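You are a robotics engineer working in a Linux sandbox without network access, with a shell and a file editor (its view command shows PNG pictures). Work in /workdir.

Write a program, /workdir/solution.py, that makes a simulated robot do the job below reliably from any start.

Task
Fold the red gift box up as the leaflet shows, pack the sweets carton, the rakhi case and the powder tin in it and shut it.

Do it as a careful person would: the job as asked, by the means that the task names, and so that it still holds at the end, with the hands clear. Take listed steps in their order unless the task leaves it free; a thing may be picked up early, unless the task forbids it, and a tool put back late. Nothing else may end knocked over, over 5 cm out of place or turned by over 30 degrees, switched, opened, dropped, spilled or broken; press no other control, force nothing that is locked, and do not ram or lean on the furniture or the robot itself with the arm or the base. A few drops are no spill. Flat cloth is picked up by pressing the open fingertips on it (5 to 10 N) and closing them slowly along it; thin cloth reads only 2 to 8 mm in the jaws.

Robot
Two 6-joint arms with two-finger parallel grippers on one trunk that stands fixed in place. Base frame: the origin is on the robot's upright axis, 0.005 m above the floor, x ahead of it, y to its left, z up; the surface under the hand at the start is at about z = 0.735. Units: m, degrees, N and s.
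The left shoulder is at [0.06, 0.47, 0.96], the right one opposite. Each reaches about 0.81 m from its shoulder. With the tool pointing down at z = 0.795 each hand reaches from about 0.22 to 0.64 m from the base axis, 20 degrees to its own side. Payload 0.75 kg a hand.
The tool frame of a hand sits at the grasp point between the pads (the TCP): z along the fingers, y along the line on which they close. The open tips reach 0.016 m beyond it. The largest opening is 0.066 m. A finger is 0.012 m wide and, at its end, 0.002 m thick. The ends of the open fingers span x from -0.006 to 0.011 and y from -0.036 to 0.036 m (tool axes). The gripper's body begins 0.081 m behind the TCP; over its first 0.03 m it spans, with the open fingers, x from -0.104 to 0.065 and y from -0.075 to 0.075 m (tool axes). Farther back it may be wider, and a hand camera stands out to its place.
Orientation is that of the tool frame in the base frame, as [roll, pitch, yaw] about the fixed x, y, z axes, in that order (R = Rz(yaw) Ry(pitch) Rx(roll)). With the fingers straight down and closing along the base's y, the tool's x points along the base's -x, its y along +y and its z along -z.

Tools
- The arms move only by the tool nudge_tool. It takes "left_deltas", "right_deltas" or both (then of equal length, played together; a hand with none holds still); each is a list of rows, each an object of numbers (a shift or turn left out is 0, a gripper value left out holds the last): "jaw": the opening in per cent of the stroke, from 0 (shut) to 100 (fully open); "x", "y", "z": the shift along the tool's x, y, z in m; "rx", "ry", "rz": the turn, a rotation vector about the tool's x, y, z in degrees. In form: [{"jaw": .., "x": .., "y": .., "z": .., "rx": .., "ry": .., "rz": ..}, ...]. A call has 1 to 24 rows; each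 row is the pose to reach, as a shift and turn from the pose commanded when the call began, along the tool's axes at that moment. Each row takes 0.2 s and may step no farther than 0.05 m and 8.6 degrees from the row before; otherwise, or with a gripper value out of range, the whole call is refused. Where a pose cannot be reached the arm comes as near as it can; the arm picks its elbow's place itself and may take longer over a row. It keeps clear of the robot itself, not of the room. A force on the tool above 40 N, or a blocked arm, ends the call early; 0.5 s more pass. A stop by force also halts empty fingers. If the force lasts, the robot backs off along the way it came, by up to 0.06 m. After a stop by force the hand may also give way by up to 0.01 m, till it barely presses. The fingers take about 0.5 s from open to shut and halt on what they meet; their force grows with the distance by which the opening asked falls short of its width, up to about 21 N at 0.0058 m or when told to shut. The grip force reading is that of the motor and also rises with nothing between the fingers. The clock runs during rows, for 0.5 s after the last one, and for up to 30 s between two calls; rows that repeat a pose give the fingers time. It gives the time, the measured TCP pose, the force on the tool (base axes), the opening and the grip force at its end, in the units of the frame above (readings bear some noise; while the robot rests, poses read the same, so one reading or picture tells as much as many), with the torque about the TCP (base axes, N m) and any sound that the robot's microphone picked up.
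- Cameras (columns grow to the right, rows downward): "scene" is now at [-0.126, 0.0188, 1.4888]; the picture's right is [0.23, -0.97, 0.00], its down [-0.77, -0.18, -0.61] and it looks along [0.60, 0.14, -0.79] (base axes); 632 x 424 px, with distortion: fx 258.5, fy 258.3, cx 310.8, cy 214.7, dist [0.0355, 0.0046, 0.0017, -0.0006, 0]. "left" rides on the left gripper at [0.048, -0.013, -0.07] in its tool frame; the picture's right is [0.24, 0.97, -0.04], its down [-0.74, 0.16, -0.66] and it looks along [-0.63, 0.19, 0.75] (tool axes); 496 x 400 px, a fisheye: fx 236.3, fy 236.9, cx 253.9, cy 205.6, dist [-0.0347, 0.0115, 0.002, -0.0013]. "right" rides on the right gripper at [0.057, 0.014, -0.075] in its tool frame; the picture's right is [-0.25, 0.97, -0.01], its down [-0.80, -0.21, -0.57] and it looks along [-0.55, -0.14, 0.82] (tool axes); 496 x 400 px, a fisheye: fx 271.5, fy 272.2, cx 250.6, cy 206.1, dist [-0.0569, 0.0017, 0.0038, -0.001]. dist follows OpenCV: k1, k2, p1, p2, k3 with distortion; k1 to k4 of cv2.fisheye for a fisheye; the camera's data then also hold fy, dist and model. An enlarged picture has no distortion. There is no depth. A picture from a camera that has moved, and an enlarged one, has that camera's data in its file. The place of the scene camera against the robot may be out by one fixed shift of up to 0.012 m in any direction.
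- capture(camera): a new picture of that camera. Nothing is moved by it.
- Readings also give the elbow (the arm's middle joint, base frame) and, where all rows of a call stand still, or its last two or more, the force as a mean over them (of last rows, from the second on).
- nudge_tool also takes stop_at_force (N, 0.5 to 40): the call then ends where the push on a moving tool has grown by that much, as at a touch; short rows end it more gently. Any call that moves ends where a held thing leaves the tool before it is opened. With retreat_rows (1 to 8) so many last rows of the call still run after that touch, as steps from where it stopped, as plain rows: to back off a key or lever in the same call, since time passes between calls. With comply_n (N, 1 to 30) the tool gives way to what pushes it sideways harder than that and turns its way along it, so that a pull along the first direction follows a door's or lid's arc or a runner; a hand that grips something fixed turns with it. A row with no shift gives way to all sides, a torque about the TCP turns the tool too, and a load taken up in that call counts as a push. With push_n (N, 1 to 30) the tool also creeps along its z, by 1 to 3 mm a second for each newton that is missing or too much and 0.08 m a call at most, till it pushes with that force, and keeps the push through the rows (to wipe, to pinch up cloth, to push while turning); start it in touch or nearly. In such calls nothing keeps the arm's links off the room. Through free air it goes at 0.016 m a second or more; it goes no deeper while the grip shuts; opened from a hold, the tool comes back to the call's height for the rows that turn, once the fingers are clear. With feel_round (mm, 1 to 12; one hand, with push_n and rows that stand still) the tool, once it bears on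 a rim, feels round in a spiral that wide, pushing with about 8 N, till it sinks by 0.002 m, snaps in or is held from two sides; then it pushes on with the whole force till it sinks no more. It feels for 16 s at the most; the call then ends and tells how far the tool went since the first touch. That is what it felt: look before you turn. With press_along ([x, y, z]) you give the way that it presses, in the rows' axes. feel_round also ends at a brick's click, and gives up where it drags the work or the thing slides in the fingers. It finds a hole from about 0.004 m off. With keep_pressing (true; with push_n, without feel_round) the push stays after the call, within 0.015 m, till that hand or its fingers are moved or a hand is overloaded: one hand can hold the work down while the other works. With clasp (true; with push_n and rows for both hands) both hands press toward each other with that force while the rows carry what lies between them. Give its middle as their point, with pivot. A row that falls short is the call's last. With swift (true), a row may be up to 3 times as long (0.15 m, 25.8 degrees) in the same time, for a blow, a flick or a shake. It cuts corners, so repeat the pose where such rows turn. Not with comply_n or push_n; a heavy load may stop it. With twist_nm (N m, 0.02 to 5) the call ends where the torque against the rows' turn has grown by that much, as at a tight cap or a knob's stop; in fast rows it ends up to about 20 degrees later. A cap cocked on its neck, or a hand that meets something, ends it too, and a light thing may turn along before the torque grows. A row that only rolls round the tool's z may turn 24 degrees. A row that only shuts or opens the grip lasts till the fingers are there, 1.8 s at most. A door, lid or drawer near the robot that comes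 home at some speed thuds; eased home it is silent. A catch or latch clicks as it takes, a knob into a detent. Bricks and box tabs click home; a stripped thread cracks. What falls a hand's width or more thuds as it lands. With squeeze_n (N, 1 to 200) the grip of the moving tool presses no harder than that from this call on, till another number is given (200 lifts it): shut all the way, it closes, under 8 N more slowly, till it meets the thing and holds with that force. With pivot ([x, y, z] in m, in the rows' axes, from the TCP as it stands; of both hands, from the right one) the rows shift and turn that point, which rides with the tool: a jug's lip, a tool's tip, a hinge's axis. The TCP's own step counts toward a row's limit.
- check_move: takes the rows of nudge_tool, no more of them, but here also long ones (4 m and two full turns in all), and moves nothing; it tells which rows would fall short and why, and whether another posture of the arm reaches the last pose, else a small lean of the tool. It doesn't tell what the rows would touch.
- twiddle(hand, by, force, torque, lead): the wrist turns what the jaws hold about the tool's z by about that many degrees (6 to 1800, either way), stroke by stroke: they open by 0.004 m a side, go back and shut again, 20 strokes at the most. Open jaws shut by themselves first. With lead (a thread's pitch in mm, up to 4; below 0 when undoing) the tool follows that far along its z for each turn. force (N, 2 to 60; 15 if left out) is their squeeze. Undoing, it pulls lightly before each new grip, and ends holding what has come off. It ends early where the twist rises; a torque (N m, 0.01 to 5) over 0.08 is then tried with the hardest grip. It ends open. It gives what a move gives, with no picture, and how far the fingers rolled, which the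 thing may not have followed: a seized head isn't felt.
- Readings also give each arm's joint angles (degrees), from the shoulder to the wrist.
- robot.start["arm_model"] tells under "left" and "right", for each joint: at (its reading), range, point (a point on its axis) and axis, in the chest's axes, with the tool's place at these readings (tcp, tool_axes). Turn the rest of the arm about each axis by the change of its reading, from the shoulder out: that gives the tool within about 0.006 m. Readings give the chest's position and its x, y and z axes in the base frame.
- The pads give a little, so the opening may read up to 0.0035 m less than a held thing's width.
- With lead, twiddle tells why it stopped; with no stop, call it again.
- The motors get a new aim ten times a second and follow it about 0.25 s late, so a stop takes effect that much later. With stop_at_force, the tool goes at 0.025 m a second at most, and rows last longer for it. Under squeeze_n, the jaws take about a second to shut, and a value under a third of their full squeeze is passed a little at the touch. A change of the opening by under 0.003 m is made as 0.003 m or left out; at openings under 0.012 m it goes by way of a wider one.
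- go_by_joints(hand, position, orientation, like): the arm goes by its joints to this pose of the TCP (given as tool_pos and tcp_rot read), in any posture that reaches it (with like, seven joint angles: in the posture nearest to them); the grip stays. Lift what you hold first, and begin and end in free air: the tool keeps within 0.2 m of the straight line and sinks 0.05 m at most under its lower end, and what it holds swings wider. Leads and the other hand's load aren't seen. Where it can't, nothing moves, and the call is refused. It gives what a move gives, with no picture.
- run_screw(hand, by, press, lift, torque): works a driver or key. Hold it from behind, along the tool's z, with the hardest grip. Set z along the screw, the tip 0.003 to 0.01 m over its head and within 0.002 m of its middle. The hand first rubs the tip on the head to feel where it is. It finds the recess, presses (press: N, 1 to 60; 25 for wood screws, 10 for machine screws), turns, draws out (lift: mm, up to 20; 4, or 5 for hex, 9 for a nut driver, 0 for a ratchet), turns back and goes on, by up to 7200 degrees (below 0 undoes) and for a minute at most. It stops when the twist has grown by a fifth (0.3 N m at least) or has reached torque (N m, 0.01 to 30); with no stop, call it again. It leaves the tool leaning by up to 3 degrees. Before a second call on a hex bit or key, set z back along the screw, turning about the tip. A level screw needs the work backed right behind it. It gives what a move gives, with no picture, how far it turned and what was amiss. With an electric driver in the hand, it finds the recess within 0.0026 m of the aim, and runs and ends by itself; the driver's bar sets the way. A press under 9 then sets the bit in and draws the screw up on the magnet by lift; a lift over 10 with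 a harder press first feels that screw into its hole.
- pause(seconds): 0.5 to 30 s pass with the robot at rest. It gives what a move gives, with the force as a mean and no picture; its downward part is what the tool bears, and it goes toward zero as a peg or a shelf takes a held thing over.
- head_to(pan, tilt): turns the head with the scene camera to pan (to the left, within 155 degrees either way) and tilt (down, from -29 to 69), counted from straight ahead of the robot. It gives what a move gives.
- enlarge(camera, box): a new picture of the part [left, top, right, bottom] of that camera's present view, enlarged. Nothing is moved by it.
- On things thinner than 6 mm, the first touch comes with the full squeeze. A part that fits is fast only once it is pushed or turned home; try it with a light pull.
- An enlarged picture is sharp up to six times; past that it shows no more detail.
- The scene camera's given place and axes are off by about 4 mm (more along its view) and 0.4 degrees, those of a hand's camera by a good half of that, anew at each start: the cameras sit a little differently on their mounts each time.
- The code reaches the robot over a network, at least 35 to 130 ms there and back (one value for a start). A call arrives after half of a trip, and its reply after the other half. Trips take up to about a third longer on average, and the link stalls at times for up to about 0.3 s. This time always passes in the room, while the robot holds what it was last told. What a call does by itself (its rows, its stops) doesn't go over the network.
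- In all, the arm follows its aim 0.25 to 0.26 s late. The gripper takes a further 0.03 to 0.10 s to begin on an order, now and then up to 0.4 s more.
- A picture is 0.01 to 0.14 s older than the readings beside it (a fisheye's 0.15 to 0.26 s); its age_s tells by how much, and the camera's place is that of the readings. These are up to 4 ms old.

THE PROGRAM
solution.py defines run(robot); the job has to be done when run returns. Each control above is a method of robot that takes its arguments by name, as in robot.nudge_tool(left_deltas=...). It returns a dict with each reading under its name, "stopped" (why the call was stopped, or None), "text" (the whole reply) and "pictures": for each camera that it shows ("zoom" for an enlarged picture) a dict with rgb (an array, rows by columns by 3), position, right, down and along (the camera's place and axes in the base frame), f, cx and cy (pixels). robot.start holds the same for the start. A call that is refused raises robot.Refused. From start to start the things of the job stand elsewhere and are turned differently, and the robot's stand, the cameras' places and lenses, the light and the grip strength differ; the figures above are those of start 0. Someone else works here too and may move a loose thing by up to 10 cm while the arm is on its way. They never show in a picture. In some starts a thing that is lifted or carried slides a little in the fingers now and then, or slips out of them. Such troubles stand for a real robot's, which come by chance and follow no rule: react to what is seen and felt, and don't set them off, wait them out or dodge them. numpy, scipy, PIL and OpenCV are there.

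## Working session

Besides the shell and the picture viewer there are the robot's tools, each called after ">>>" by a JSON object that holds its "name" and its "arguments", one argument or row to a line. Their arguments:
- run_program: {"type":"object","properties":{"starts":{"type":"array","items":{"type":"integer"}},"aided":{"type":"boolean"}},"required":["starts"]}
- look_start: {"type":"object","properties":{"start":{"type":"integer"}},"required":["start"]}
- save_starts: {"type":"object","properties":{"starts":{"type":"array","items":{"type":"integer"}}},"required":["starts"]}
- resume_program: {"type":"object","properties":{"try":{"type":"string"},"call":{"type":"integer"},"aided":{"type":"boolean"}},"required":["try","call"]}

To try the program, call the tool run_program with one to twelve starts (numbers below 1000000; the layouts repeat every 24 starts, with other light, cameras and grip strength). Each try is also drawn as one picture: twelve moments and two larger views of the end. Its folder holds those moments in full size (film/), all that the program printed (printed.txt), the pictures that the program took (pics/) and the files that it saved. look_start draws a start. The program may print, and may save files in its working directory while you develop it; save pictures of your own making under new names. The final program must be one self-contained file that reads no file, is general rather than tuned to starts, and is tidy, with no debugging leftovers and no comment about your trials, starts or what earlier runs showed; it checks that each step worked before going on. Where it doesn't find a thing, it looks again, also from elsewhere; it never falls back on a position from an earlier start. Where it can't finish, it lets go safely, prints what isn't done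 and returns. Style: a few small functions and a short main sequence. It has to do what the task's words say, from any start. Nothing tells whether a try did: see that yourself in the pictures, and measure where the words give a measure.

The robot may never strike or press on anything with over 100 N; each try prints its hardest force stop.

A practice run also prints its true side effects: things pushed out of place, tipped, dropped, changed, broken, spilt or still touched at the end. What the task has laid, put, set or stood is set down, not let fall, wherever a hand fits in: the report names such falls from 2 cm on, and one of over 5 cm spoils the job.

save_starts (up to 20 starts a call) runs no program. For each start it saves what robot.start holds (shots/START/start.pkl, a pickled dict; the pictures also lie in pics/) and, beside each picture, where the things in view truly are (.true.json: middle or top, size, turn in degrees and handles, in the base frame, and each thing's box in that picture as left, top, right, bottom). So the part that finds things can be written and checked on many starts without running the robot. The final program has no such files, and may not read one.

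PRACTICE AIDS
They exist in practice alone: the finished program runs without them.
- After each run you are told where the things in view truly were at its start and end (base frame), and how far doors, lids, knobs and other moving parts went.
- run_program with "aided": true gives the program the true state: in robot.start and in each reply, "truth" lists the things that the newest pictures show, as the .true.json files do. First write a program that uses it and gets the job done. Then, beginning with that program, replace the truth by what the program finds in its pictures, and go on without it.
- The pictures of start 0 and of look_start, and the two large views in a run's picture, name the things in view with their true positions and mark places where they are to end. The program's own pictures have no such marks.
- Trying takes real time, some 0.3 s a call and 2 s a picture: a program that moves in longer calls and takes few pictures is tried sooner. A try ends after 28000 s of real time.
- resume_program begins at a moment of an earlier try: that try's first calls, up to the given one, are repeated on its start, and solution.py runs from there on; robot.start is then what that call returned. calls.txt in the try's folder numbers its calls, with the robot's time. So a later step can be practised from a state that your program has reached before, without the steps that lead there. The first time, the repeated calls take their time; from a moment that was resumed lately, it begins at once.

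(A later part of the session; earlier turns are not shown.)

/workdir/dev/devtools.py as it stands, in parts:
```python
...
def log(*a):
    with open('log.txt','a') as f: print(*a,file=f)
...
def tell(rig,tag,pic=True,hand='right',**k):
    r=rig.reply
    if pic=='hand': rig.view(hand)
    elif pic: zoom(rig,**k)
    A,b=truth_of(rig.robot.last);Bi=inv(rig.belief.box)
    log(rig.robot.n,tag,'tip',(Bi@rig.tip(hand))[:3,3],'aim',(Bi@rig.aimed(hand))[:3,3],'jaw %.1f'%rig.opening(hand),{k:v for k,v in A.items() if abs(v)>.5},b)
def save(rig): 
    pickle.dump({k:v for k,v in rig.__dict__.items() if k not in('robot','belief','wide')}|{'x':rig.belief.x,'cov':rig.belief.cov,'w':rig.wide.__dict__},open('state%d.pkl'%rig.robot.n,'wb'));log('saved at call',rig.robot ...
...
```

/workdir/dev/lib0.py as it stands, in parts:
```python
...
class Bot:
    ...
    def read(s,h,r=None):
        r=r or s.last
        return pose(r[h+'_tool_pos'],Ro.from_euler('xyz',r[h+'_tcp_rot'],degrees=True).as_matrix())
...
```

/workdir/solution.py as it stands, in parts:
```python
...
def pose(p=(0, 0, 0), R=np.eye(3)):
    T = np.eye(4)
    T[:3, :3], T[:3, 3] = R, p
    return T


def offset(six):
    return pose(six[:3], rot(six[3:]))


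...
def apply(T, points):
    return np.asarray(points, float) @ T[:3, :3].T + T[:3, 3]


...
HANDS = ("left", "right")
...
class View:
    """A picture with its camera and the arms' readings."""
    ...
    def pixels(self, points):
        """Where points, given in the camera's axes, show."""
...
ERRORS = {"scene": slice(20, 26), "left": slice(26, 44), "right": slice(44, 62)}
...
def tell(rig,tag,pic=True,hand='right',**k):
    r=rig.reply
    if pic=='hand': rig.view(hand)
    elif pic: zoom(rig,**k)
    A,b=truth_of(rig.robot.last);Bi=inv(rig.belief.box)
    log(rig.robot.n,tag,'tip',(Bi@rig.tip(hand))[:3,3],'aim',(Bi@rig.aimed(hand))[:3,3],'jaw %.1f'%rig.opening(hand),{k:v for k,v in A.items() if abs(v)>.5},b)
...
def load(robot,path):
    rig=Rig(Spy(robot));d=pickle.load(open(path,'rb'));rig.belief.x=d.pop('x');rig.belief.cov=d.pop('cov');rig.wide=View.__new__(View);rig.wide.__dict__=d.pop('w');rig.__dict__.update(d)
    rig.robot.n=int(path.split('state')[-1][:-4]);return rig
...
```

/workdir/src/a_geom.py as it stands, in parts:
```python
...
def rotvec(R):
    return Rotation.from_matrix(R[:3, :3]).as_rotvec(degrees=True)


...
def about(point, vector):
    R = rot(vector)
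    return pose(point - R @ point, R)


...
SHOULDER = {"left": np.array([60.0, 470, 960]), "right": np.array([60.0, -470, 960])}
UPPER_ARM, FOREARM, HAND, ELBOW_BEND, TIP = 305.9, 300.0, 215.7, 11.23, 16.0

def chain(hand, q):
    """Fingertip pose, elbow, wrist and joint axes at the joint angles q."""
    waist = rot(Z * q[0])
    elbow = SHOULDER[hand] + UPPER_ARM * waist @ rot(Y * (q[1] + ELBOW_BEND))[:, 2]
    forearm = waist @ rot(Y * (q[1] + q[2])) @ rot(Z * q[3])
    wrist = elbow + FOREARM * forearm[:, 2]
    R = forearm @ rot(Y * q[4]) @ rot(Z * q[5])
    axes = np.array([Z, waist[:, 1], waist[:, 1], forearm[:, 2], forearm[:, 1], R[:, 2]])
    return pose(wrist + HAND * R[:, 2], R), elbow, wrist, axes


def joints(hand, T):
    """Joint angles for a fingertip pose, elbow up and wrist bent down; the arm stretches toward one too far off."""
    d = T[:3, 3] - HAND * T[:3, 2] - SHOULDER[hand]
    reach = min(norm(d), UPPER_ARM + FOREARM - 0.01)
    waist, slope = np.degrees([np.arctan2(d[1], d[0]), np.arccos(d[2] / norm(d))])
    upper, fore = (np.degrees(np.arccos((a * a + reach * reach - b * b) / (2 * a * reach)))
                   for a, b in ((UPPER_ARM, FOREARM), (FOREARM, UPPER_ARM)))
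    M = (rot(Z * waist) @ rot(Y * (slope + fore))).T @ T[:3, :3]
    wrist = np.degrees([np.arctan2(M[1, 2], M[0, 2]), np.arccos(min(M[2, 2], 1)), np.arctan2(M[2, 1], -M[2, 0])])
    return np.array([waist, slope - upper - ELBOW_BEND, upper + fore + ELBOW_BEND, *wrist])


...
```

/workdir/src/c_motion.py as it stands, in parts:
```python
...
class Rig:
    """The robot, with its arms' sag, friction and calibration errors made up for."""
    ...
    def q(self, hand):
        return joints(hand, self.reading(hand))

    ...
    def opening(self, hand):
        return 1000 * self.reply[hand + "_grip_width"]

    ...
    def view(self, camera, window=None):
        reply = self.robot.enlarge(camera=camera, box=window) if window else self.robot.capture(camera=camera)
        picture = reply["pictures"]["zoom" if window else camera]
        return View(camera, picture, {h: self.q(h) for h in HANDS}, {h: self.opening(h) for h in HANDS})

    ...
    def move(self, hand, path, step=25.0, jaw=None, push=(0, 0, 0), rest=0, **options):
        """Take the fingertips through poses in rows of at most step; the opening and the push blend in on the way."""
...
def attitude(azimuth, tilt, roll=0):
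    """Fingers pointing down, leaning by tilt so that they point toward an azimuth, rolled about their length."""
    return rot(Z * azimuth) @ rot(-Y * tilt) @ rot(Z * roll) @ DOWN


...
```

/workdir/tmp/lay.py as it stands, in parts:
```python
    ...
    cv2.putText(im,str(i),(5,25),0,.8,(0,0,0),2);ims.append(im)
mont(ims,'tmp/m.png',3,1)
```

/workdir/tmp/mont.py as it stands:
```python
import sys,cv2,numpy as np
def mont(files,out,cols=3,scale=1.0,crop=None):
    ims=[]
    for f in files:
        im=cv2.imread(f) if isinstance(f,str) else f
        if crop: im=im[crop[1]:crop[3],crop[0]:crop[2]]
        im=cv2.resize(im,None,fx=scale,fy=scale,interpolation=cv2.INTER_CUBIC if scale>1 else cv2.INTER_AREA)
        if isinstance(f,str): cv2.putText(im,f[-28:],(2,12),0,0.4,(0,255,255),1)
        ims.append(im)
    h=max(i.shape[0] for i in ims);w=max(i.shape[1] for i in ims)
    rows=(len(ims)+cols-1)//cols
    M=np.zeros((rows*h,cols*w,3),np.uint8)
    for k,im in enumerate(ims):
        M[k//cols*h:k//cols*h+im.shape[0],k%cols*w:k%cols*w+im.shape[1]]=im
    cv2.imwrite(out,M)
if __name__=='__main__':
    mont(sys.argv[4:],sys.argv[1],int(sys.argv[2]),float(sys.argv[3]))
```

>>> {"name": "run_program", "arguments": {
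  "starts": [0],
  "aided": true
}}

```text
start 0: the program crashed; ended at 94 s after 58 calls; force stops 1, the hardest at 42 N; side effects: the hand isn't clear of gift; picture: runs/007_start0/film.png
truly, at the start (base frame, m): red gift box middle [0.392, -0.141, 0.736], turned -170.0 degrees; sweets carton middle [0.325, 0.17, 0.755], turned 86.0 degrees; red gift box inside top [0.392, -0.143, 0.737], turned -170.0 degrees; rakhi case middle [0.399, 0.114, 0.754], turned 105.0 degrees; powder tin middle [0.504, 0.105, 0.755], turned 9.0 degrees; small project board middle [0.41, 0.135, 0.741], turned 84.0 degrees; red gift box back wall middle [0.41, -0.241, 0.736], turned to 0.0 degrees (shut 90.0, open 0.0); red gift box inner wall middle [0.364, 0.013, 0.736], turned to -0.0 degrees (shut 90.0, open 0.0); red gift box lid middle [0.427, -0.336, 0.736], turned to -0.0 degrees (shut 90.0, open 0.0); red gift box wall top middle [0.369, -0.014, 0.736], turned to -0.1 degrees (shut 90.0, open 0.0); red gift box left back ear middle [0.524, -0.219, 0.736], turned to 0.0 degrees (shut 90.0, open 0.0); red gift box right back ear middle [0.295, -0.26, 0.736], turned to 0.0 degrees (shut 90.0, open 0.0); red gift box front wall middle [0.374, -0.042, 0.736], turned to 0.0 degrees (shut 90.0, open 0.0); red gift box left side middle [0.507, -0.121, 0.736], turned to 0.1 degrees (shut 90.0, open 0.0); red gift box left lid wing middle [0.533, -0.321, 0.736], turned to 0.0 degrees (shut 90.0, open 0.0); red gift box right side middle [0.277, -0.162, 0.736], turned to -0.0 degrees (shut 90.0, open 0.0)
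truly, at the end (base frame, m): red gift box middle [0.4, -0.145, 0.736], turned -168.0 degrees; sweets carton middle [0.325, 0.171, 0.754], turned 86.0 degrees; red gift box inside top [0.401, -0.146, 0.737], turned -168.0 degrees; rakhi case middle [0.399, 0.115, 0.753], turned 106.0 degrees; powder tin middle [0.504, 0.106, 0.753], turned 9.0 degrees; red gift box back wall middle [0.422, -0.243, 0.736], turned to -0.0 degrees (shut 90.0, open 0.0); red gift box lid middle [0.442, -0.338, 0.736], turned to 0.0 degrees (shut 90.0, open 0.0); red gift box right back ear middle [0.307, -0.267, 0.736], turned to 0.0 degrees (shut 90.0, open 0.0); red gift box left back ear middle [0.536, -0.218, 0.736], turned to 0.0 degrees (shut 90.0, open 0.0); red gift box right side middle [0.286, -0.169, 0.736], turned to 0.0 degrees (shut 90.0, open 0.0); red gift box right lid wing middle [0.338, -0.364, 0.736], turned to 0.0 degrees (shut 90.0, open 0.0); red gift box left lid wing middle [0.548, -0.319, 0.736], turned to 0.0 degrees (shut 90.0, open 0.0); red gift box left side middle [0.515, -0.12, 0.736], turned to 0.1 degrees (shut 90.0, open 0.0); red gift box lid flap middle [0.462, -0.429, 0.736], turned to -0.0 degrees (shut 90.0, open 0.0); red gift box front wall middle [0.379, -0.046, 0.736], turned to 0.0 degrees (shut 90.0, open 0.0); red gift box right front ear middle [0.265, -0.07, 0.736], turned to 0.0 degrees (shut 90.0, open 0.0)
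truly, parts that move: red gift box back wall turns from 90 (shut) to 0 (open) degrees: 0 at the start, 0 to 0 on the way, -0 at the end; red gift box inner wall turns from 90 (shut) to 0 (open) degrees: -0 at the start, -0 to -0 on the way, -0 at the end; red gift box lid turns from 90 (shut) to 0 (open) degrees: -0 at the start, -0 to -0 on the way, 0 at the end; red gift box wall top turns from 90 (shut) to 0 (open) degrees: -0.1 at the start, -0.1 to -0 on the way, -0 at the end; red gift box left back ear turns from 90 (shut) to 0 (open) degrees: 0 at the start, 0 to 0 on the way, 0 at the end; red gift box right back ear turns from 90 (shut) to 0 (open) degrees: 0 at the start, 0 to 0 on the way, 0 at the end; red gift box front wall turns from 90 (shut) to 0 (open) degrees: 0 at the start, 0 to 0 on the way, 0 at the end; red gift box left side turns from 90 (shut) to 0 (open) degrees: 0.1 at the start, 0.1 to 0.1 on the way, 0.1 at the end
Traceback (most recent call last):
  File "solution.py", line 547, in run
    rig.move(hand,[B@pose([*p,z],R)],step=3);tell(rig,z,False,hand);log('    ',rig.reply[hand+'_force'],(rig.q(hand)-rig.aim[hand]).round(2).tolist())
    ~~~~~~~~^^^^^^^^^^^^^^^^^^^^^^^^^^^^^^^^
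  File "solution.py", line 445, in move
    self.send(hand, commands + commands[-1:] * rest, jaw, options)
    ~~~~~~~~~^^^^^^^^^^^^^^^^^^^^^^^^^^^^^^^^^^^^^^^^^^^^^^^^^^^^^
  File "solution.py", line 463, in send
    raise Failed(self.reply["stopped"])
<run_path>.Failed: stopped in row 2 (right hand): the force on the tool passed its limit at 42 N (the readings are from after the stop); the commanded pose is now the measured one
```

```bash
cd /workdir; cat runs/007_start0/log.txt
```

```text
scene 0.9337349397590361 [ 388.6 -151.7  739.5    0.     0.     9.8]
right 0.9720930232558139 [ 390.4 -145.2  736.6    0.     0.    10. ] [38.4 20.4 93.   0.1 66.6 38.8] [-1.1  1.2  0. ]
right 0.9622641509433962 [ 389.5 -146.   737.4    0.     0.    10. ] [ 46.5  39.7  72.1  -0.2  68.2 131.5] [ 1.   0.3 -0.2]
right 0.9609375 [ 389.6 -145.3  737.     0.     0.     9.9] [27.9 33.6 94.6 34.6 60.4 53.5] [ 1.6  0.3 -1.7]
right 0.9454545454545454 [ 389.2 -144.9  737.1    0.     0.     9.9] [ 26.1  24.5 101.7   0.   54.1   1.3] [-0.6  0.  -0.1]
right 0.9451219512195121 [ 388.7 -144.8  736.6    0.     0.     9.8] [ 58.   31.4  98.5 -33.7  62.2 -27.5] [ 0.4 -0.1 -0. ]
right 0.9090909090909091 [ 388.6 -144.7  736.6    0.     0.     9.8] [  46.8   34.6   85.7   -0.2   59.4 -128. ] [0.4 0.9 0.4]
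right 0.956140350877193 [ 388.4 -144.4  736.8    0.     0.     9.8] [ 36.5  19.3 121.5  14.3  15.  -21.4] [-1.3 -0.  -0.7]
left 0.8588957055214724 [ 388.7 -144.6  736.6    0.     0.     9.8] [-60.   37.5  67.   -0.8  55.9 -38.1] [-1.1  1.2 -2.9]
left 0.8407079646017699 [ 388.5 -143.7  736.5    0.     0.     9.8] [ -61.1   44.2   65.2    0.    55.4 -129.7] [ 1.2 -0.3  0.5]
left 0.7967479674796748 [ 388.5 -143.7  736.6    0.     0.     9.8] [-72.   49.9  65.3  38.4  53.1 -91.1] [-1.1  0.9 -3.1]
left 0.9285714285714286 [ 388.2 -143.7  736.6    0.     0.     9.9] [-60.1  50.8  60.7  -1.4  38.7   2.4] [-0.6  1.   0. ]
left 0.949238578680203 [ 387.5 -143.1  736.3    0.     0.     9.9] [-53.7  47.7  69.2 -39.2  50.1  89.9] [-0.8 -0.3 -1. ]
left 0.9271523178807947 [ 387.2 -143.1  736.2    0.     0.    10. ] [-61.1  44.3  64.7   0.2  56.  120.1] [ 1.2 -0.1  1.1]
0.9532421702690781 [ 387.2 -143.   736.1    0.     0.    10.     0.     0.     0.     0.     0.     0.     0.     0.     0.     0.     0.     0.     0.     0.    -7.6    2.6    4.2   -0.2   -0.2   -0.1    2.7   -0.7
   -0.3   -0.2    0.3    0.2    0.7   -0.3    0.7   -0.1    0.1   -0.1   -0.1   -0.1    0.2    0.1    1.    -0.7   -0.2   -0.1   -1.1   -0.1    0.1    0.1   -0.3   -1.     0.     0.1    0.5    0.1
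    0.1   -0.5    0.    -0.7    1.3    2.2] [2.3 2.4 2.2 0.  0.  0.2 0.  0.  0.  0.  0.  0.  0.  0.  0.  0.  0.  0.  0.  0.  2.7 2.8 2.6 0.1 0.2 0.2 0.4 0.9 0.7 0.1 0.2 0.2 2.6 2.2 2.3 0.3 0.2 0.3 0.3 0.3 0.3 0.2 0.1 0.3 0.4 0.4 0.5 0.1 0.1
 0.2 2.6 2.2 2.2 0.1 0.1 0.3 0.3 0.3 0.2 0.  0.1 0.3]
saved at call 34
36 8 tip [ 0.5 30.1  7.1] aim [ 0. 30.  8.] jaw 0.0 {} ([0.392, -0.141, 0.736], 10.0, 0)
     [-4.8, 12.0, 4.4] [0.07, 0.12, -0.06, -0.14, -0.08, -0.05]
37 5 tip [ 1.  29.3  7.2] aim [ 0. 30.  5.] jaw 0.0 {} ([0.392, -0.141, 0.736], 10.0, 0)
     [-4.3, 10.6, 5.7] [0.07, -0.18, 0.04, 0.06, -0.16, -0.2]
38 3 tip [ 1.1 28.1  7.3] aim [ 0. 30.  3.] jaw 0.0 {} ([0.392, -0.141, 0.736], 10.0, 0)
     [-3.9, 10.3, 6.7] [0.03, -0.27, -0.15, 0.14, -0.07, -0.27]
39 1 tip [ 1.5 27.6  7. ] aim [ 0. 30.  1.] jaw 0.0 {} ([0.392, -0.141, 0.736], 10.0, 0)
     [-6.7, 14.1, 9.7] [0.05, -0.39, -0.23, 0.09, 0.03, -0.18]
40 -1 tip [ 1.8 27.   6.9] aim [ 0. 30. -1.] jaw 0.0 {} ([0.392, -0.142, 0.736], 10.0, 0)
     [-6.3, 15.9, 11.0] [0.07, -0.57, -0.16, 0.09, -0.06, -0.07]
41 -3 tip [ 1.9 26.2  6.8] aim [ 0. 30. -3.] jaw 0.0 {} ([0.393, -0.142, 0.736], 11.0, 0)
     [-6.7, 15.3, 11.5] [0.03, -0.64, -0.37, 0.19, 0.15, -0.23]
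42 -6 tip [ 2.6 25.5  6.9] aim [ 0. 30. -6.] jaw 0.0 {} ([0.393, -0.143, 0.736], 11.0, 0)
     [-5.3, 13.2, 12.4] [0.03, -0.95, -0.26, 0.52, 0.1, -0.58]
43 -10 tip [ 3.  23.5  6.8] aim [  0.  30. -10.] jaw 0.0 {} ([0.395, -0.145, 0.736], 11.0, 0)
     [-6.0, 12.3, 14.0] [0.05, -1.22, -0.31, 0.36, -0.16, -0.22]
44 -15 tip [ 3.9 21.1  6.7] aim [  0.  30. -15.] jaw 0.0 {} ([0.396, -0.147, 0.736], 12.0, 0)
     [-7.3, 15.2, 18.7] [0.06, -1.5, -0.56, 0.39, -0.13, -0.32]
45 -20 tip [ 4.7 18.   6.8] aim [  0.  30. -20.] jaw 0.0 {} ([0.398, -0.149, 0.736], 12.0, 0)
     [-6.6, 15.7, 20.2] [0.08, -1.72, -0.92, 0.29, -0.2, -0.06]
46 5 tip [ 0.2 28.7  7.1] aim [ 0. 30.  5.] jaw 0.0 {} ([0.395, -0.148, 0.736], 12.0, 0)
     [8.2, -16.4, -7.6] [-0.09, -0.1, -0.07, 0.59, -0.13, -0.56]
47 15 tip [-0.2 29.9 15.1] aim [ 0. 30. 15.] jaw 0.0 {} ([0.395, -0.148, 0.736], 12.0, 0)
     [8.0, -16.9, -7.9] [-0.06, -0.02, 0.06, 0.34, -0.06, -0.34]
50 8 tip [  -3.2 -100.9    5.6] aim [  -0. -100.    8.] jaw 0.0 {} ([0.395, -0.148, 0.736], 12.0, 0)
     [-5.7, -2.9, 1.9] [0.13, 0.19, 0.31, -0.2, 0.08, 0.14]
51 5 tip [  -4.6 -101.5    2.2] aim [  -0. -100.    5.] jaw 0.0 {} ([0.395, -0.148, 0.736], 12.0, 0)
     [-4.9, -4.2, 3.1] [0.18, 0.22, 0.34, -0.3, 0.36, 0.27]
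52 3 tip [  -4.3 -101.6    1.1] aim [   0. -100.    3.] jaw 0.0 {} ([0.395, -0.148, 0.736], 12.0, 0)
     [-4.3, -2.6, 3.9] [0.12, 0.07, 0.41, -0.21, 0.32, 0.04]
53 1 tip [  -4.2 -101.7    0.8] aim [  -0. -100.    1.] jaw 0.0 {} ([0.395, -0.148, 0.736], 12.0, 0)
     [-6.6, -3.2, 8.5] [0.1, -0.17, 0.4, -0.21, 0.55, 0.02]
54 -1 tip [  -4.1 -101.7    0.7] aim [   0. -100.   -1.] jaw 0.0 {} ([0.395, -0.148, 0.736], 12.0, 0)
     [-8.6, -5.6, 13.8] [0.09, -0.42, 0.39, -0.21, 0.82, 0.01]
55 -3 tip [  -2.4 -101.1    1. ] aim [   0. -100.   -3.] jaw 0.0 {} ([0.397, -0.147, 0.736], 12.0, 0)
     [-5.4, -3.2, 18.0] [0.1, -0.71, 0.34, -0.29, 0.76, 0.08]
56 -6 tip [  -2.  -101.1    0.9] aim [   0. -100.   -6.] jaw 0.0 {} ([0.397, -0.147, 0.736], 12.0, 0)
     [-11.4, -6.9, 24.5] [0.1, -1.12, 0.34, -0.35, 1.06, 0.12]
57 -10 tip [   0.7 -100.     0.8] aim [  -0. -100.  -10.] jaw 0.0 {} ([0.399, -0.146, 0.736], 12.0, 0)
     [-14.1, -9.1, 30.5] [0.1, -1.46, -0.06, -0.37, 1.5, 0.13]
  !! 58 stopped in row 2 (right hand): the force on the tool passed its limit at 42 N (the readings are from after the stop); the commanded pose is now the measured one
```

```bash
cd /workdir; sed -i 's/^GIVE = .*/GIVE = np.array([0.25, 0.19, 0.2, 0.45, 0.45, 1.0]) \/ 1000/' src/c_motion.py
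cat > dev/e2.py <<'E'
def run(robot):
    rig=load(robot,'/workdir/runs/007_start0/state34.pkl');B=rig.belief.box
    R=attitude(-75,40,90)
    rig.move('left',[B@pose([-20,40,100],R),B@pose([-20,40,12],R)],jaw=0,step=40)
    rig.move('left',[B@pose([-20,40,1],R)],step=3);tell(rig,'hold',False,'left')
    rig.move('left',[B@pose([-20,40,1],R)],step=3,push=(0,0,-8));tell(rig,'hold',False,'left')
    R=attitude(0,0,90);h='right'
    rig.move(h,[B@pose([-152,-40,130],R),B@pose([-152,-40,12],R)],jaw=0,step=30)
    rig.move(h,[B@pose([-152,-40,0],R)],step=3);tell(rig,'down')
    for x in(-146,-143,-141,-139):
        rig.move(h,[B@pose([x,-40,0],R)],step=2);tell(rig,x,'hand')
    for a in(5,10,20,40,60,90):
        rig.move(h,[B@pose([-91-48*np.cos(np.radians(a)),-40,(48-a/6)*np.sin(np.radians(a))],R)],step=3);tell(rig,a,'hand')
    tell(rig,'held')
    rig.move(h,[B@pose([-130,-40,60],R),B@pose([-130,-40,100],R)],step=8);tell(rig,'free','hand')
    rig.robot.pause(seconds=20);tell(rig,'later')
E
./mk dev/e2.py; cat > tmp/tip.py <<'E'
exec(open('solution.py').read())
import sys,json,glob;sys.path.insert(0,'tmp');from mont import mont
x=pickle.load(open('runs/007_start0/state34.pkl','rb'))['x'];s=pickle.load(open('shots/0/start.pkl','rb'))
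class R: start=s
rig=Rig(R);ims=[]
for h in HANDS:
    v=View(h,s['pictures'][h],{k:rig.q(k) for k in HANDS},{});M=inv(v.mount@offset(x[ERRORS[h]][:6]))
    im=cv2.imread(sorted(glob.glob('runs/007_start0/pics/*_%s.png'%h))[-1 if h=='right' else -2])
    for sy in(-1,1):
        c=v.pixels(apply(M,[0,33*sy,0])).astype(int);k=8;o=cv2.resize(im[c[1]-25:c[1]+35,c[0]-25:c[0]+25],None,fx=k,fy=k,interpolation=cv2.INTER_CUBIC);o=(255*(o/255)**.6).astype('u1')
        for xx in(-5,0,5,10):
            p=((v.pixels(apply(M,[xx,33*sy,0]))-c+25.5)*k).astype(int);cv2.circle(o,tuple(p),3,(0,255,0),-1);cv2.putText(o,str(xx),tuple(p+5),0,.5,(255,255,255))
        ims.append(o)
mont(ims,'tmp/m.png',4,1)
E
python3 tmp/tip.py
```

```text
(no output)
```

>>> {"name": "resume_program", "arguments": {
  "try": "007_start0",
  "call": 34,
  "aided": true
}}

```text
start 0: the program ran to its end; ended at 112 s after 32 calls; force stops 0; side effects: gift is still touched; picture: runs/008_start0/film.png
truly, at the start (base frame, m): red gift box middle [0.392, -0.141, 0.736], turned -170.0 degrees; sweets carton middle [0.325, 0.17, 0.755], turned 86.0 degrees; red gift box inside top [0.392, -0.143, 0.737], turned -170.0 degrees; rakhi case middle [0.399, 0.114, 0.754], turned 105.0 degrees; powder tin middle [0.504, 0.105, 0.755], turned 9.0 degrees; small project board middle [0.41, 0.135, 0.741], turned 84.0 degrees; red gift box back wall middle [0.41, -0.241, 0.736], turned to 0.0 degrees (shut 90.0, open 0.0); red gift box inner wall middle [0.364, 0.013, 0.736], turned to -0.0 degrees (shut 90.0, open 0.0); red gift box lid middle [0.427, -0.336, 0.736], turned to -0.0 degrees (shut 90.0, open 0.0); red gift box wall top middle [0.369, -0.014, 0.736], turned to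 -0.1 degrees (shut 90.0, open 0.0); red gift box left back ear middle [0.524, -0.219, 0.736], turned to 0.0 degrees (shut 90.0, open 0.0); red gift box right back ear middle [0.295, -0.26, 0.736], turned to 0.0 degrees (shut 90.0, open 0.0); red gift box front wall middle [0.374, -0.042, 0.736], turned to 0.0 degrees (shut 90.0, open 0.0); red gift box left side middle [0.507, -0.121, 0.736], turned to 0.1 degrees (shut 90.0, open 0.0); red gift box left lid wing middle [0.533, -0.321, 0.736], turned to 0.0 degrees (shut 90.0, open 0.0); red gift box right side middle [0.277, -0.162, 0.736], turned to -0.0 degrees (shut 90.0, open 0.0)
truly, at the end (base frame, m): red gift box middle [0.392, -0.141, 0.736], turned -170.0 degrees; sweets carton middle [0.325, 0.17, 0.755], turned 86.0 degrees; red gift box inside top [0.392, -0.142, 0.737], turned -170.0 degrees; rakhi case middle [0.399, 0.114, 0.754], turned 105.0 degrees; powder tin middle [0.504, 0.105, 0.755], turned 9.0 degrees; red gift box front wall middle [0.374, -0.042, 0.736], turned to 0.0 degrees (shut 90.0, open 0.0); red gift box wall top middle [0.369, -0.014, 0.736], turned to -0.1 degrees (shut 90.0, open 0.0); red gift box right side middle [0.276, -0.162, 0.736], turned to 0.0 degrees (shut 90.0, open 0.0); red gift box right front ear middle [0.259, -0.062, 0.736], turned to 0.0 degrees (shut 90.0, open 0.0); red gift box inner wall middle [0.364, 0.013, 0.736], turned to -0.0 degrees (shut 90.0, open 0.0); red gift box right back ear middle [0.294, -0.26, 0.736], turned to 0.0 degrees (shut 90.0, open 0.0); red gift box left side middle [0.507, -0.121, 0.736], turned to 0.1 degrees (shut 90.0, open 0.0); red gift box left front ear middle [0.489, -0.021, 0.736], turned to 0.0 degrees (shut 90.0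, open 0.0); red gift box back wall middle [0.409, -0.24, 0.736], turned to 0.0 degrees (shut 90.0, open 0.0); red gift box left back ear middle [0.524, -0.219, 0.736], turned to 0.0 degrees (shut 90.0, open 0.0); red gift box right lid wing middle [0.321, -0.358, 0.736], turned to 0.0 degrees (shut 90.0, open 0.0)
truly, parts that move: red gift box back wall turns from 90 (shut) to 0 (open) degrees: 0 at the start, 0 to 0 on the way, 0 at the end; red gift box inner wall turns from 90 (shut) to 0 (open) degrees: -0 at the start, -0 to -0 on the way, -0 at the end; red gift box lid turns from 90 (shut) to 0 (open) degrees: -0 at the start, -0 to -0 on the way, -0 at the end; red gift box wall top turns from 90 (shut) to 0 (open) degrees: -0.1 at the start, -0.1 to -0.1 on the way, -0.1 at the end; red gift box left back ear turns from 90 (shut) to 0 (open) degrees: 0 at the start, 0 to 0 on the way, 0 at the end; red gift box right back ear turns from 90 (shut) to 0 (open) degrees: 0 at the start, 0 to 0 on the way, 0 at the end; red gift box front wall turns from 90 (shut) to 0 (open) degrees: 0 at the start, 0 to 0 on the way, 0 at the end; red gift box left side turns from 90 (shut) to 0 (open) degrees: 0.1 at the start, 0.1 to 0.1 on the way, 0.1 at the end
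```

```bash
cd /workdir; cat runs/008_start0/log.txt; cp tmp/m.png tmp/t.png; python3 tmp/mont.py tmp/m2.png 4 .97 $(ls runs/008_start0/pics/*_right.png | tail -10 | sed -n '1p;3p;4p;6p'); python3 tmp/mont.py tmp/m.png 1 .8 tmp/t.png tmp/m2.png
```

```text
36 hold tip [-19.6  39.2   2.5] aim [-20.  40.   1.] jaw 0.0 {} ([0.392, -0.141, 0.736], 10.0, 0)
37 hold tip [-19.5  38.9   2.2] aim [-20.  40.   1.] jaw 0.0 {} ([0.392, -0.141, 0.736], 10.0, 0)
  !! 40 right hand out of reach, approached as far as the arm can: row 1 (row 1: the arm would meet the robot's body; short by 0.003 m and 0.0 degrees)
41 down tip [-153.6  -42.7   11.9] aim [-152.  -40.   -0.] jaw 0.0 {} ([0.392, -0.141, 0.736], 10.0, 0)
43 -146 tip [-146.8  -40.3   13.5] aim [-146.  -40.    0.] jaw 0.0 {} ([0.392, -0.141, 0.736], 10.0, 0)
45 -143 tip [-144.4  -40.6   13.4] aim [-143.  -40.    0.] jaw 0.0 {} ([0.392, -0.141, 0.736], 10.0, 0)
47 -141 tip [-142.3  -40.9   12.6] aim [-141.  -40.   -0.] jaw 0.0 {} ([0.392, -0.141, 0.736], 10.0, 0)
49 -139 tip [-140.5  -40.3   13.2] aim [-139.  -40.   -0.] jaw 0.0 {} ([0.392, -0.141, 0.736], 10.0, 0)
51 5 tip [-138.2  -39.1   17.5] aim [-138.8  -40.     4.1] jaw 0.0 {} ([0.392, -0.141, 0.736], 10.0, 0)
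53 10 tip [-137.5  -39.4   22.2] aim [-138.3  -40.     8. ] jaw 0.0 {} ([0.392, -0.141, 0.736], 10.0, 0)
55 20 tip [-136.5  -39.6   28.2] aim [-136.1  -40.    15.3] jaw 0.0 {} ([0.392, -0.141, 0.736], 10.0, 0)
57 40 tip [-127.6  -39.8   39.6] aim [-127.8  -40.    26.6] jaw 0.0 {} ([0.392, -0.141, 0.736], 10.0, 0)
59 60 tip [-116.1  -40.    45.8] aim [-115.   -40.    32.9] jaw 0.0 {} ([0.392, -0.141, 0.736], 10.0, 0)
61 90 tip [-90.8 -39.4  46.4] aim [-91. -40.  33.] jaw 0.0 {} ([0.392, -0.141, 0.736], 10.0, 0)
62 held tip [-90.8 -39.4  46.4] aim [-91. -40.  33.] jaw 0.0 {} ([0.392, -0.141, 0.736], 10.0, 0)
64 free tip [-129.7  -39.4  112.2] aim [-130.  -40.  100.] jaw 0.0 {} ([0.392, -0.141, 0.736], 10.0, 0)
66 later tip [-129.7  -39.4  112.2] aim [-130.  -40.  100.] jaw 0.0 {} ([0.392, -0.141, 0.736], 10.0, 0)
```

View /workdir/tmp/m.png

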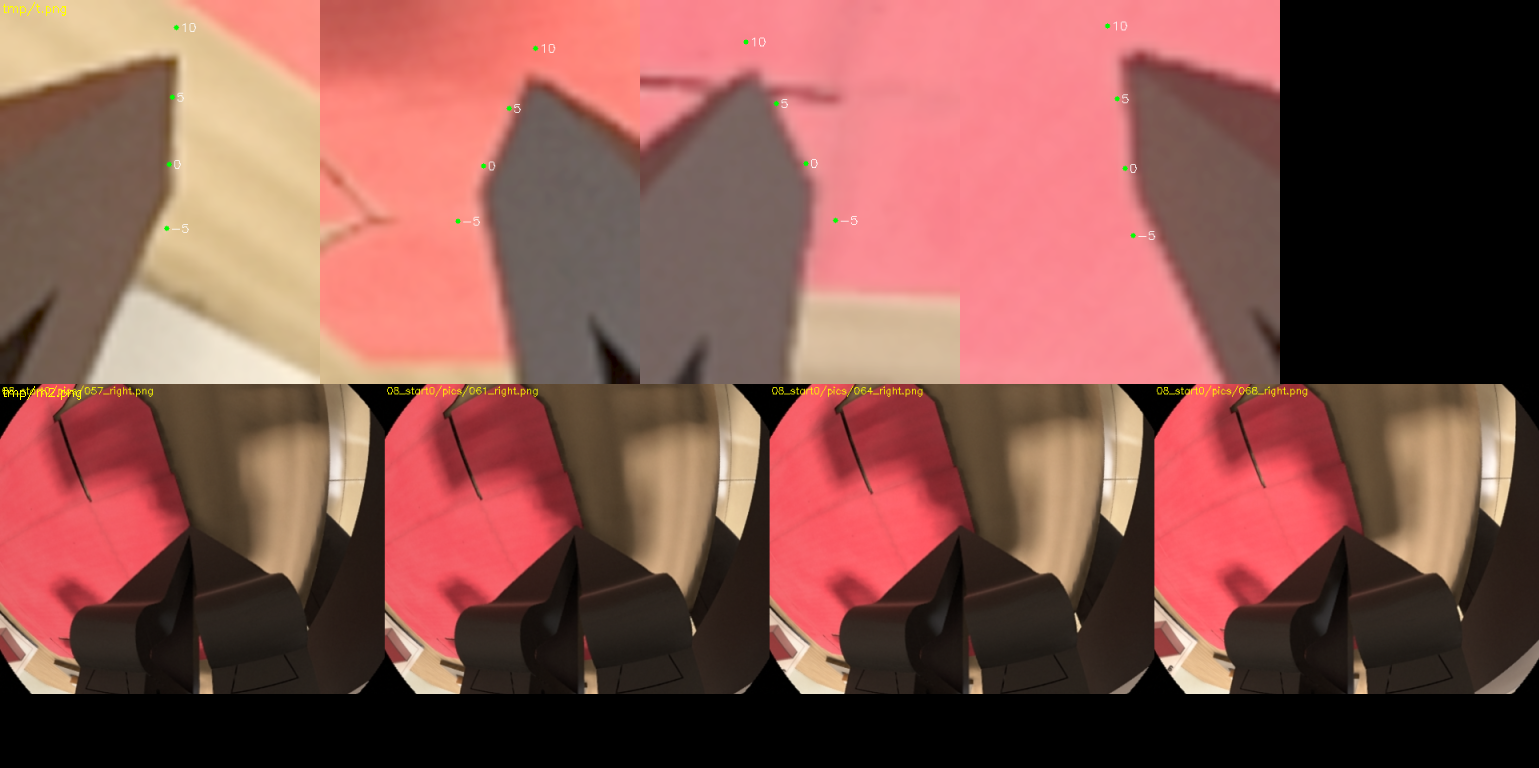

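```bash
cd /workdir; python3 - <<'E'
import re
def sub(f,a,b,n=1):
    s=open(f).read();assert a in s,(f,a);open(f,'w').write(s.replace(a,b))
sub('src/a_geom.py',"UPPER_ARM, FOREARM, HAND, ELBOW_BEND, TIP = 305.9, 300.0, 215.7, 11.23, 16.0","UPPER_ARM, FOREARM, ELBOW_BEND = 305.9, 300.0, 11.23\nWRIST_TO_TIP, TCP_TO_TIP = np.array([2.6, 0, 215.7]), np.array([2.6, 0, 16.0])")
sub('src/a_geom.py',"wrist + HAND * R[:, 2]","wrist + R @ WRIST_TO_TIP")
sub('src/a_geom.py',"HAND * T[:3, 2]","T[:3, :3] @ WRIST_TO_TIP")
sub('src/c_motion.py',"TIP * Z","TCP_TO_TIP")
sub('dev/e2.py',"R=attitude(0,0,90)","R=attitude(0,25,90)")
sub('dev/e2.py',"[-152,-40,130],R)","[-120,-40,160],R),B@pose([-120,-40,60],R)")
sub('dev/devtools.py',"'jaw %.1f'%rig.opening(hand)","'jaw %.1f q4 %.0f'%(rig.opening(hand),rig.q(hand)[4])")
E
cat > tmp/sub.py <<'E'
def sub(f,a,b):
    s=open(f).read();assert a in s,(f,a);open(f,'w').write(s.replace(a,b))
E
./mk dev/e2.py
```

```text
(no output)
```

>>> {"name": "resume_program", "arguments": {
  "try": "007_start0",
  "call": 34,
  "aided": true
}}

```text
start 0: the program ran to its end; ended at 113 s after 32 calls; force stops 0; side effects: gift is still touched; picture: runs/009_start0/film.png
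truly, at the start (base frame, m): red gift box middle [0.392, -0.141, 0.736], turned -170.0 degrees; sweets carton middle [0.325, 0.17, 0.755], turned 86.0 degrees; red gift box inside top [0.392, -0.143, 0.737], turned -170.0 degrees; rakhi case middle [0.399, 0.114, 0.754], turned 105.0 degrees; powder tin middle [0.504, 0.105, 0.755], turned 9.0 degrees; small project board middle [0.41, 0.135, 0.741], turned 84.0 degrees; red gift box back wall middle [0.41, -0.241, 0.736], turned to 0.0 degrees (shut 90.0, open 0.0); red gift box inner wall middle [0.364, 0.013, 0.736], turned to -0.0 degrees (shut 90.0, open 0.0); red gift box lid middle [0.427, -0.336, 0.736], turned to -0.0 degrees (shut 90.0, open 0.0); red gift box wall top middle [0.369, -0.014, 0.736], turned to -0.1 degrees (shut 90.0, open 0.0); red gift box left back ear middle [0.524, -0.219, 0.736], turned to 0.0 degrees (shut 90.0, open 0.0); red gift box right back ear middle [0.295, -0.26, 0.736], turned to 0.0 degrees (shut 90.0, open 0.0); red gift box front wall middle [0.374, -0.042, 0.736], turned to 0.0 degrees (shut 90.0, open 0.0); red gift box left side middle [0.507, -0.121, 0.736], turned to 0.1 degrees (shut 90.0, open 0.0); red gift box left lid wing middle [0.533, -0.321, 0.736], turned to 0.0 degrees (shut 90.0, open 0.0); red gift box right side middle [0.277, -0.162, 0.736], turned to -0.0 degrees (shut 90.0, open 0.0)
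truly, at the end (base frame, m): red gift box middle [0.392, -0.141, 0.736], turned -170.0 degrees; sweets carton middle [0.325, 0.17, 0.755], turned 86.0 degrees; red gift box inside top [0.392, -0.142, 0.737], turned -170.0 degrees; rakhi case middle [0.399, 0.114, 0.754], turned 105.0 degrees; powder tin middle [0.504, 0.105, 0.755], turned 9.0 degrees; red gift box front wall middle [0.374, -0.042, 0.736], turned to 0.0 degrees (shut 90.0, open 0.0); red gift box wall top middle [0.369, -0.014, 0.736], turned to -0.1 degrees (shut 90.0, open 0.0); red gift box right side middle [0.277, -0.162, 0.736], turned to 0.0 degrees (shut 90.0, open 0.0); red gift box right front ear middle [0.259, -0.062, 0.736], turned to 0.0 degrees (shut 90.0, open 0.0); red gift box inner wall middle [0.364, 0.013, 0.736], turned to -0.0 degrees (shut 90.0, open 0.0); red gift box left side middle [0.507, -0.121, 0.736], turned to 0.1 degrees (shut 90.0, open 0.0); red gift box left front ear middle [0.489, -0.021, 0.736], turned to 0.0 degrees (shut 90.0, open 0.0); red gift box back wall middle [0.41, -0.24, 0.736], turned to 0.0 degrees (shut 90.0, open 0.0); red gift box right back ear middle [0.294, -0.26, 0.736], turned to 0.0 degrees (shut 90.0, open 0.0); red gift box left back ear middle [0.524, -0.219, 0.736], turned to 0.0 degrees (shut 90.0, open 0.0); red gift box right lid wing middle [0.321, -0.358, 0.736], turned to 0.0 degrees (shut 90.0, open 0.0)
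truly, parts that move: red gift box back wall turns from 90 (shut) to 0 (open) degrees: 0 at the start, 0 to 0 on the way, 0 at the end; red gift box inner wall turns from 90 (shut) to 0 (open) degrees: -0 at the start, -0 to -0 on the way, -0 at the end; red gift box lid turns from 90 (shut) to 0 (open) degrees: -0 at the start, -0 to -0 on the way, -0 at the end; red gift box wall top turns from 90 (shut) to 0 (open) degrees: -0.1 at the start, -0.1 to -0.1 on the way, -0.1 at the end; red gift box left back ear turns from 90 (shut) to 0 (open) degrees: 0 at the start, 0 to 0 on the way, 0 at the end; red gift box right back ear turns from 90 (shut) to 0 (open) degrees: 0 at the start, 0 to 0 on the way, 0 at the end; red gift box front wall turns from 90 (shut) to 0 (open) degrees: 0 at the start, 0 to 0 on the way, 0 at the end; red gift box left side turns from 90 (shut) to 0 (open) degrees: 0.1 at the start, 0.1 to 0.1 on the way, 0.1 at the end
```

```bash
cd /workdir; cat $(ls -d runs/* | tail -1)/log.txt
```

```text
36 hold tip [-21.7  39.8   2.5] aim [-20.  40.   1.] jaw 0.0 q4 10 {} ([0.392, -0.141, 0.736], 10.0, 0)
37 hold tip [-21.9  39.6   2.2] aim [-20.  40.   1.] jaw 0.0 q4 10 {} ([0.392, -0.141, 0.736], 10.0, 0)
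  !! 39 right hand out of reach, approached as far as the arm can: row 9 (row 9: the arm would meet the robot's body; short by 0.012 m and 0.0 degrees)
  !! 40 right hand out of reach, approached as far as the arm can: row 2 (row 2: the arm would meet the robot's body; short by 0.006 m and 1.0 degrees)
41 down tip [-127.4  -40.1   52.8] aim [-152.  -40.    0.] jaw 0.0 q4 25 {} ([0.392, -0.141, 0.736], 10.0, 0)
43 -146 tip [-124.4  -44.3   50.7] aim [-146.  -40.   -0.] jaw 0.0 q4 25 {} ([0.392, -0.141, 0.736], 10.0, 0)
45 -143 tip [-121.8  -44.    50.9] aim [-143.  -40.   -0.] jaw 0.0 q4 25 {} ([0.392, -0.141, 0.736], 10.0, 0)
47 -141 tip [-119.2  -43.7   50.6] aim [-141.  -40.    0.] jaw 0.0 q4 25 {} ([0.392, -0.141, 0.736], 10.0, 0)
49 -139 tip [-117.1  -44.    50.4] aim [-139.  -40.    0.] jaw 0.0 q4 25 {} ([0.392, -0.141, 0.736], 10.0, 0)
51 5 tip [-116.3  -43.8   53.8] aim [-138.8  -40.     4.1] jaw 0.0 q4 25 {} ([0.392, -0.141, 0.736], 10.0, 0)
53 10 tip [-116.8  -44.3   57.8] aim [-138.3  -40.     8. ] jaw 0.0 q4 25 {} ([0.392, -0.141, 0.736], 10.0, 0)
55 20 tip [-113.4  -40.8   65.4] aim [-136.1  -40.    15.3] jaw 0.0 q4 26 {} ([0.392, -0.141, 0.736], 10.0, 0)
57 40 tip [-104.6  -40.6   77.8] aim [-127.8  -40.    26.6] jaw 0.0 q4 28 {} ([0.392, -0.141, 0.736], 10.0, 0)
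59 60 tip [-91.6 -39.9  84.7] aim [-115.   -40.    32.9] jaw 0.0 q4 28 {} ([0.392, -0.141, 0.736], 10.0, 0)
61 90 tip [-68.4 -41.5  83.2] aim [-91. -40.  33.] jaw 0.0 q4 28 {} ([0.392, -0.141, 0.736], 10.0, 0)
62 held tip [-68.4 -41.5  83.2] aim [-91. -40.  33.] jaw 0.0 q4 28 {} ([0.392, -0.141, 0.736], 10.0, 0)
64 free tip [-105.9  -40.3  149.8] aim [-130.  -40.  100.] jaw 0.0 q4 40 {} ([0.392, -0.141, 0.736], 10.0, 0)
66 later tip [-105.9  -40.3  149.8] aim [-130.  -40.  100.] jaw 0.0 q4 40 {} ([0.392, -0.141, 0.736], 10.0, 0)
```

```bash
cd /workdir; cat > dev/e2.py <<'E'
def probe(rig,h,Ts):
    o=inv(rig.command[h]@pose(-TCP_TO_TIP));rows=[]
    for T in Ts:
        D=o@T@pose(-TCP_TO_TIP);rows.append(dict(zip(("x","y","z","rx","ry","rz"),map(float,[*D[:3,3]/1000,*rotvec(D)]))))
    log(Ts[-1][:3,3],rig.robot.r.check_move(**{h+'_deltas':rows})['text'][:230]);rig.robot.n+=1
def run(robot):
    rig=load(robot,'/workdir/runs/007_start0/state34.pkl');B=rig.belief.box;h='right'
    for x in(150,200,220,240,260,280): probe(rig,h,[pose([300,-150,1000],attitude(0,0,90)),pose([x,-150,950],attitude(0,0,90)),pose([x,-150,650],attitude(0,0,90))])
    R=attitude(0,0,-90)
    rig.move(h,[B@pose([-60,0,160],R),B@pose([-115,0,40],R),B@pose([-115,0,12],R)],jaw=66,step=30)
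    rig.move(h,[B@pose([-115,0,0],R)],step=3);tell(rig,'down','hand')
    piv=np.array([-84,0,1.5])
    rig.move(h,[B@about(piv,Y*-1.3)@pose([-115,0,1],R)],step=3,push=(0,0,-8));tell(rig,'press','hand')
    rig.move(h,[B@about(piv,Y*-1.3)@pose([-113,0,1],R)],step=3,push=(0,0,-8),jaw=54,squeeze_n=5,rest=5);tell(rig,'squeeze','hand')
    for a in(3,8,15,30,40):
        rig.move(h,[B@about(piv,Y*a)@pose([-113,0,1],R)],step=2,push=(0,0,-8));tell(rig,a,'hand')
    tell(rig,'held')
    rig.move(h,[B@about(piv,Y*40)@pose([-117,0,5],R)],step=3,jaw=66,rest=3)
    rig.move(h,[B@about(piv,Y*40)@pose([-117,0,40],R)],step=8);tell(rig,'free','hand')
    rig.robot.pause(seconds=20);tell(rig,'later');save(rig)
E
./mk dev/e2.py
```

```text
(no output)
```

>>> {"name": "resume_program", "arguments": {
  "try": "007_start0",
  "call": 34,
  "aided": true
}}

```text
start 0: the program ran to its end; ended at 103 s after 29 calls; force stops 0; side effects: none; picture: runs/010_start0/film.png
truly, at the start (base frame, m): red gift box middle [0.392, -0.141, 0.736], turned -170.0 degrees; sweets carton middle [0.325, 0.17, 0.755], turned 86.0 degrees; red gift box inside top [0.392, -0.143, 0.737], turned -170.0 degrees; rakhi case middle [0.399, 0.114, 0.754], turned 105.0 degrees; powder tin middle [0.504, 0.105, 0.755], turned 9.0 degrees; small project board middle [0.41, 0.135, 0.741], turned 84.0 degrees; red gift box back wall middle [0.41, -0.241, 0.736], turned to 0.0 degrees (shut 90.0, open 0.0); red gift box inner wall middle [0.364, 0.013, 0.736], turned to -0.0 degrees (shut 90.0, open 0.0); red gift box lid middle [0.427, -0.336, 0.736], turned to -0.0 degrees (shut 90.0, open 0.0); red gift box wall top middle [0.369, -0.014, 0.736], turned to -0.1 degrees (shut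 90.0, open 0.0); red gift box left back ear middle [0.524, -0.219, 0.736], turned to 0.0 degrees (shut 90.0, open 0.0); red gift box right back ear middle [0.295, -0.26, 0.736], turned to 0.0 degrees (shut 90.0, open 0.0); red gift box front wall middle [0.374, -0.042, 0.736], turned to 0.0 degrees (shut 90.0, open 0.0); red gift box left side middle [0.507, -0.121, 0.736], turned to 0.1 degrees (shut 90.0, open 0.0); red gift box left lid wing middle [0.533, -0.321, 0.736], turned to 0.0 degrees (shut 90.0, open 0.0); red gift box right side middle [0.277, -0.162, 0.736], turned to -0.0 degrees (shut 90.0, open 0.0)
truly, at the end (base frame, m): red gift box middle [0.393, -0.14, 0.736], turned -170.0 degrees; sweets carton middle [0.325, 0.171, 0.755], turned 86.0 degrees; red gift box inside top [0.393, -0.141, 0.737], turned -170.0 degrees; rakhi case middle [0.4, 0.115, 0.754], turned 106.0 degrees; powder tin middle [0.505, 0.107, 0.755], turned 10.0 degrees; red gift box right side middle [0.278, -0.16, 0.737], turned to 2.1 degrees (shut 90.0, open 0.0); red gift box right back ear middle [0.295, -0.259, 0.737], turned to 0.0 degrees (shut 90.0, open 0.0); red gift box right front ear middle [0.26, -0.06, 0.737], turned to 0.0 degrees (shut 90.0, open 0.0); red gift box back wall middle [0.41, -0.239, 0.736], turned to -0.0 degrees (shut 90.0, open 0.0); red gift box front wall middle [0.375, -0.041, 0.736], turned to -0.0 degrees (shut 90.0, open 0.0); red gift box wall top middle [0.37, -0.013, 0.736], turned to -0.0 degrees (shut 90.0, open 0.0); red gift box inner wall middle [0.366, 0.015, 0.736], turned to -0.0 degrees (shut 90.0, open 0.0); red gift box left side middle [0.508, -0.12, 0.736], turned to 0.1 degrees (shut 90.0, open 0.0); red gift box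 right lid wing middle [0.322, -0.357, 0.736], turned to 0.0 degrees (shut 90.0, open 0.0); red gift box lid middle [0.427, -0.335, 0.736], turned to 0.0 degrees (shut 90.0, open 0.0); red gift box left back ear middle [0.525, -0.218, 0.736], turned to 0.0 degrees (shut 90.0, open 0.0)
truly, parts that move: red gift box back wall turns from 90 (shut) to 0 (open) degrees: 0 at the start, 0 to 0 on the way, -0 at the end; red gift box inner wall turns from 90 (shut) to 0 (open) degrees: -0 at the start, -0 to -0 on the way, -0 at the end; red gift box lid turns from 90 (shut) to 0 (open) degrees: -0 at the start, -0 to -0 on the way, 0 at the end; red gift box wall top turns from 90 (shut) to 0 (open) degrees: -0.1 at the start, -0.1 to -0 on the way, -0 at the end; red gift box left back ear turns from 90 (shut) to 0 (open) degrees: 0 at the start, 0 to 0 on the way, 0 at the end; red gift box right back ear turns from 90 (shut) to 0 (open) degrees: 0 at the start, 0 to 0 on the way, 0 at the end; red gift box front wall turns from 90 (shut) to 0 (open) degrees: 0 at the start, 0 to 0 on the way, -0 at the end; red gift box left side turns from 90 (shut) to 0 (open) degrees: 0.1 at the start, 0.1 to 0.1 on the way, 0.1 at the end
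```

```bash
cd /workdir; cat $(ls -d runs/* | tail -1)/log.txt
```

```text
[ 150. -150.  650.] right hand would fall short: row 3 (row 3: the arm would meet the robot's body; short by 0.188 m and 0.0 degrees; no clear posture reaches the last pose from here)
[ 200. -150.  650.] right hand would fall short: row 3 (row 3: the arm would meet the robot's body; short by 0.186 m and 0.0 degrees; no clear posture reaches the last pose from here)
[ 220. -150.  650.] right hand would fall short: row 3 (row 3: the arm would meet the robot's body; short by 0.175 m and 0.0 degrees; another posture of the arm reaches the last pose)
[ 240. -150.  650.] right hand would fall short: row 3 (row 3: the arm would meet the robot's body; short by 0.127 m and 0.0 degrees; another posture of the arm reaches the last pose)
[ 260. -150.  650.] every row is in reach
[ 280. -150.  650.] every row is in reach
43 down tip [-118.3   -1.3    0.9] aim [-115.   -0.   -0.] jaw 65.8 q4 35 {} ([0.392, -0.141, 0.736], 10.0, 0)
45 press tip [-118.1   -0.9    0.1] aim [-115.    -0.     0.3] jaw 65.5 q4 33 {} ([0.392, -0.141, 0.736], 10.0, 0)
47 squeeze tip [-114.2   -1.1    0.4] aim [-113.     0.     0.3] jaw 57.0 q4 34 {} ([0.392, -0.141, 0.736], 10.0, 0)
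49 3 tip [-114.2   -1.2    2.5] aim [-113.    -0.     2.5] jaw 57.0 q4 38 {'near side': 5.2} ([0.392, -0.141, 0.736], 10.0, 0)
51 8 tip [-113.8   -1.     5. ] aim [-112.8    0.     5. ] jaw 56.7 q4 44 {'near side': 10.4} ([0.392, -0.141, 0.736], 10.0, 0)
53 15 tip [-112.9   -1.     8.3] aim [-112.1    0.     8.5] jaw 56.3 q4 52 {'near side': 18.2} ([0.392, -0.141, 0.736], 10.0, 0)
55 30 tip [-109.    -0.7   15.1] aim [-109.4    0.    15.6] jaw 53.6 q4 71 {'near side': 2.1} ([0.391, -0.141, 0.736], 10.0, 0)
57 40 tip [-106.1   -0.6   19. ] aim [-106.5    0.    19.8] jaw 52.8 q4 83 {'near side': 2.1} ([0.391, -0.141, 0.736], 10.0, 0)
58 held tip [-106.1   -0.6   19. ] aim [-106.5    0.    19.8] jaw 52.8 q4 83 {'near side': 2.1} ([0.391, -0.141, 0.736], 10.0, 0)
61 free tip [-86.3   2.7  52.3] aim [-84.5  -0.   52.2] jaw 66.1 q4 89 {'near side': 2.1} ([0.393, -0.14, 0.736], 10.0, 0)
63 later tip [-86.3   2.7  52.3] aim [-84.5  -0.   52.2] jaw 66.1 q4 89 {'near side': 2.1} ([0.393, -0.14, 0.736], 10.0, 0)
saved at call 63
```

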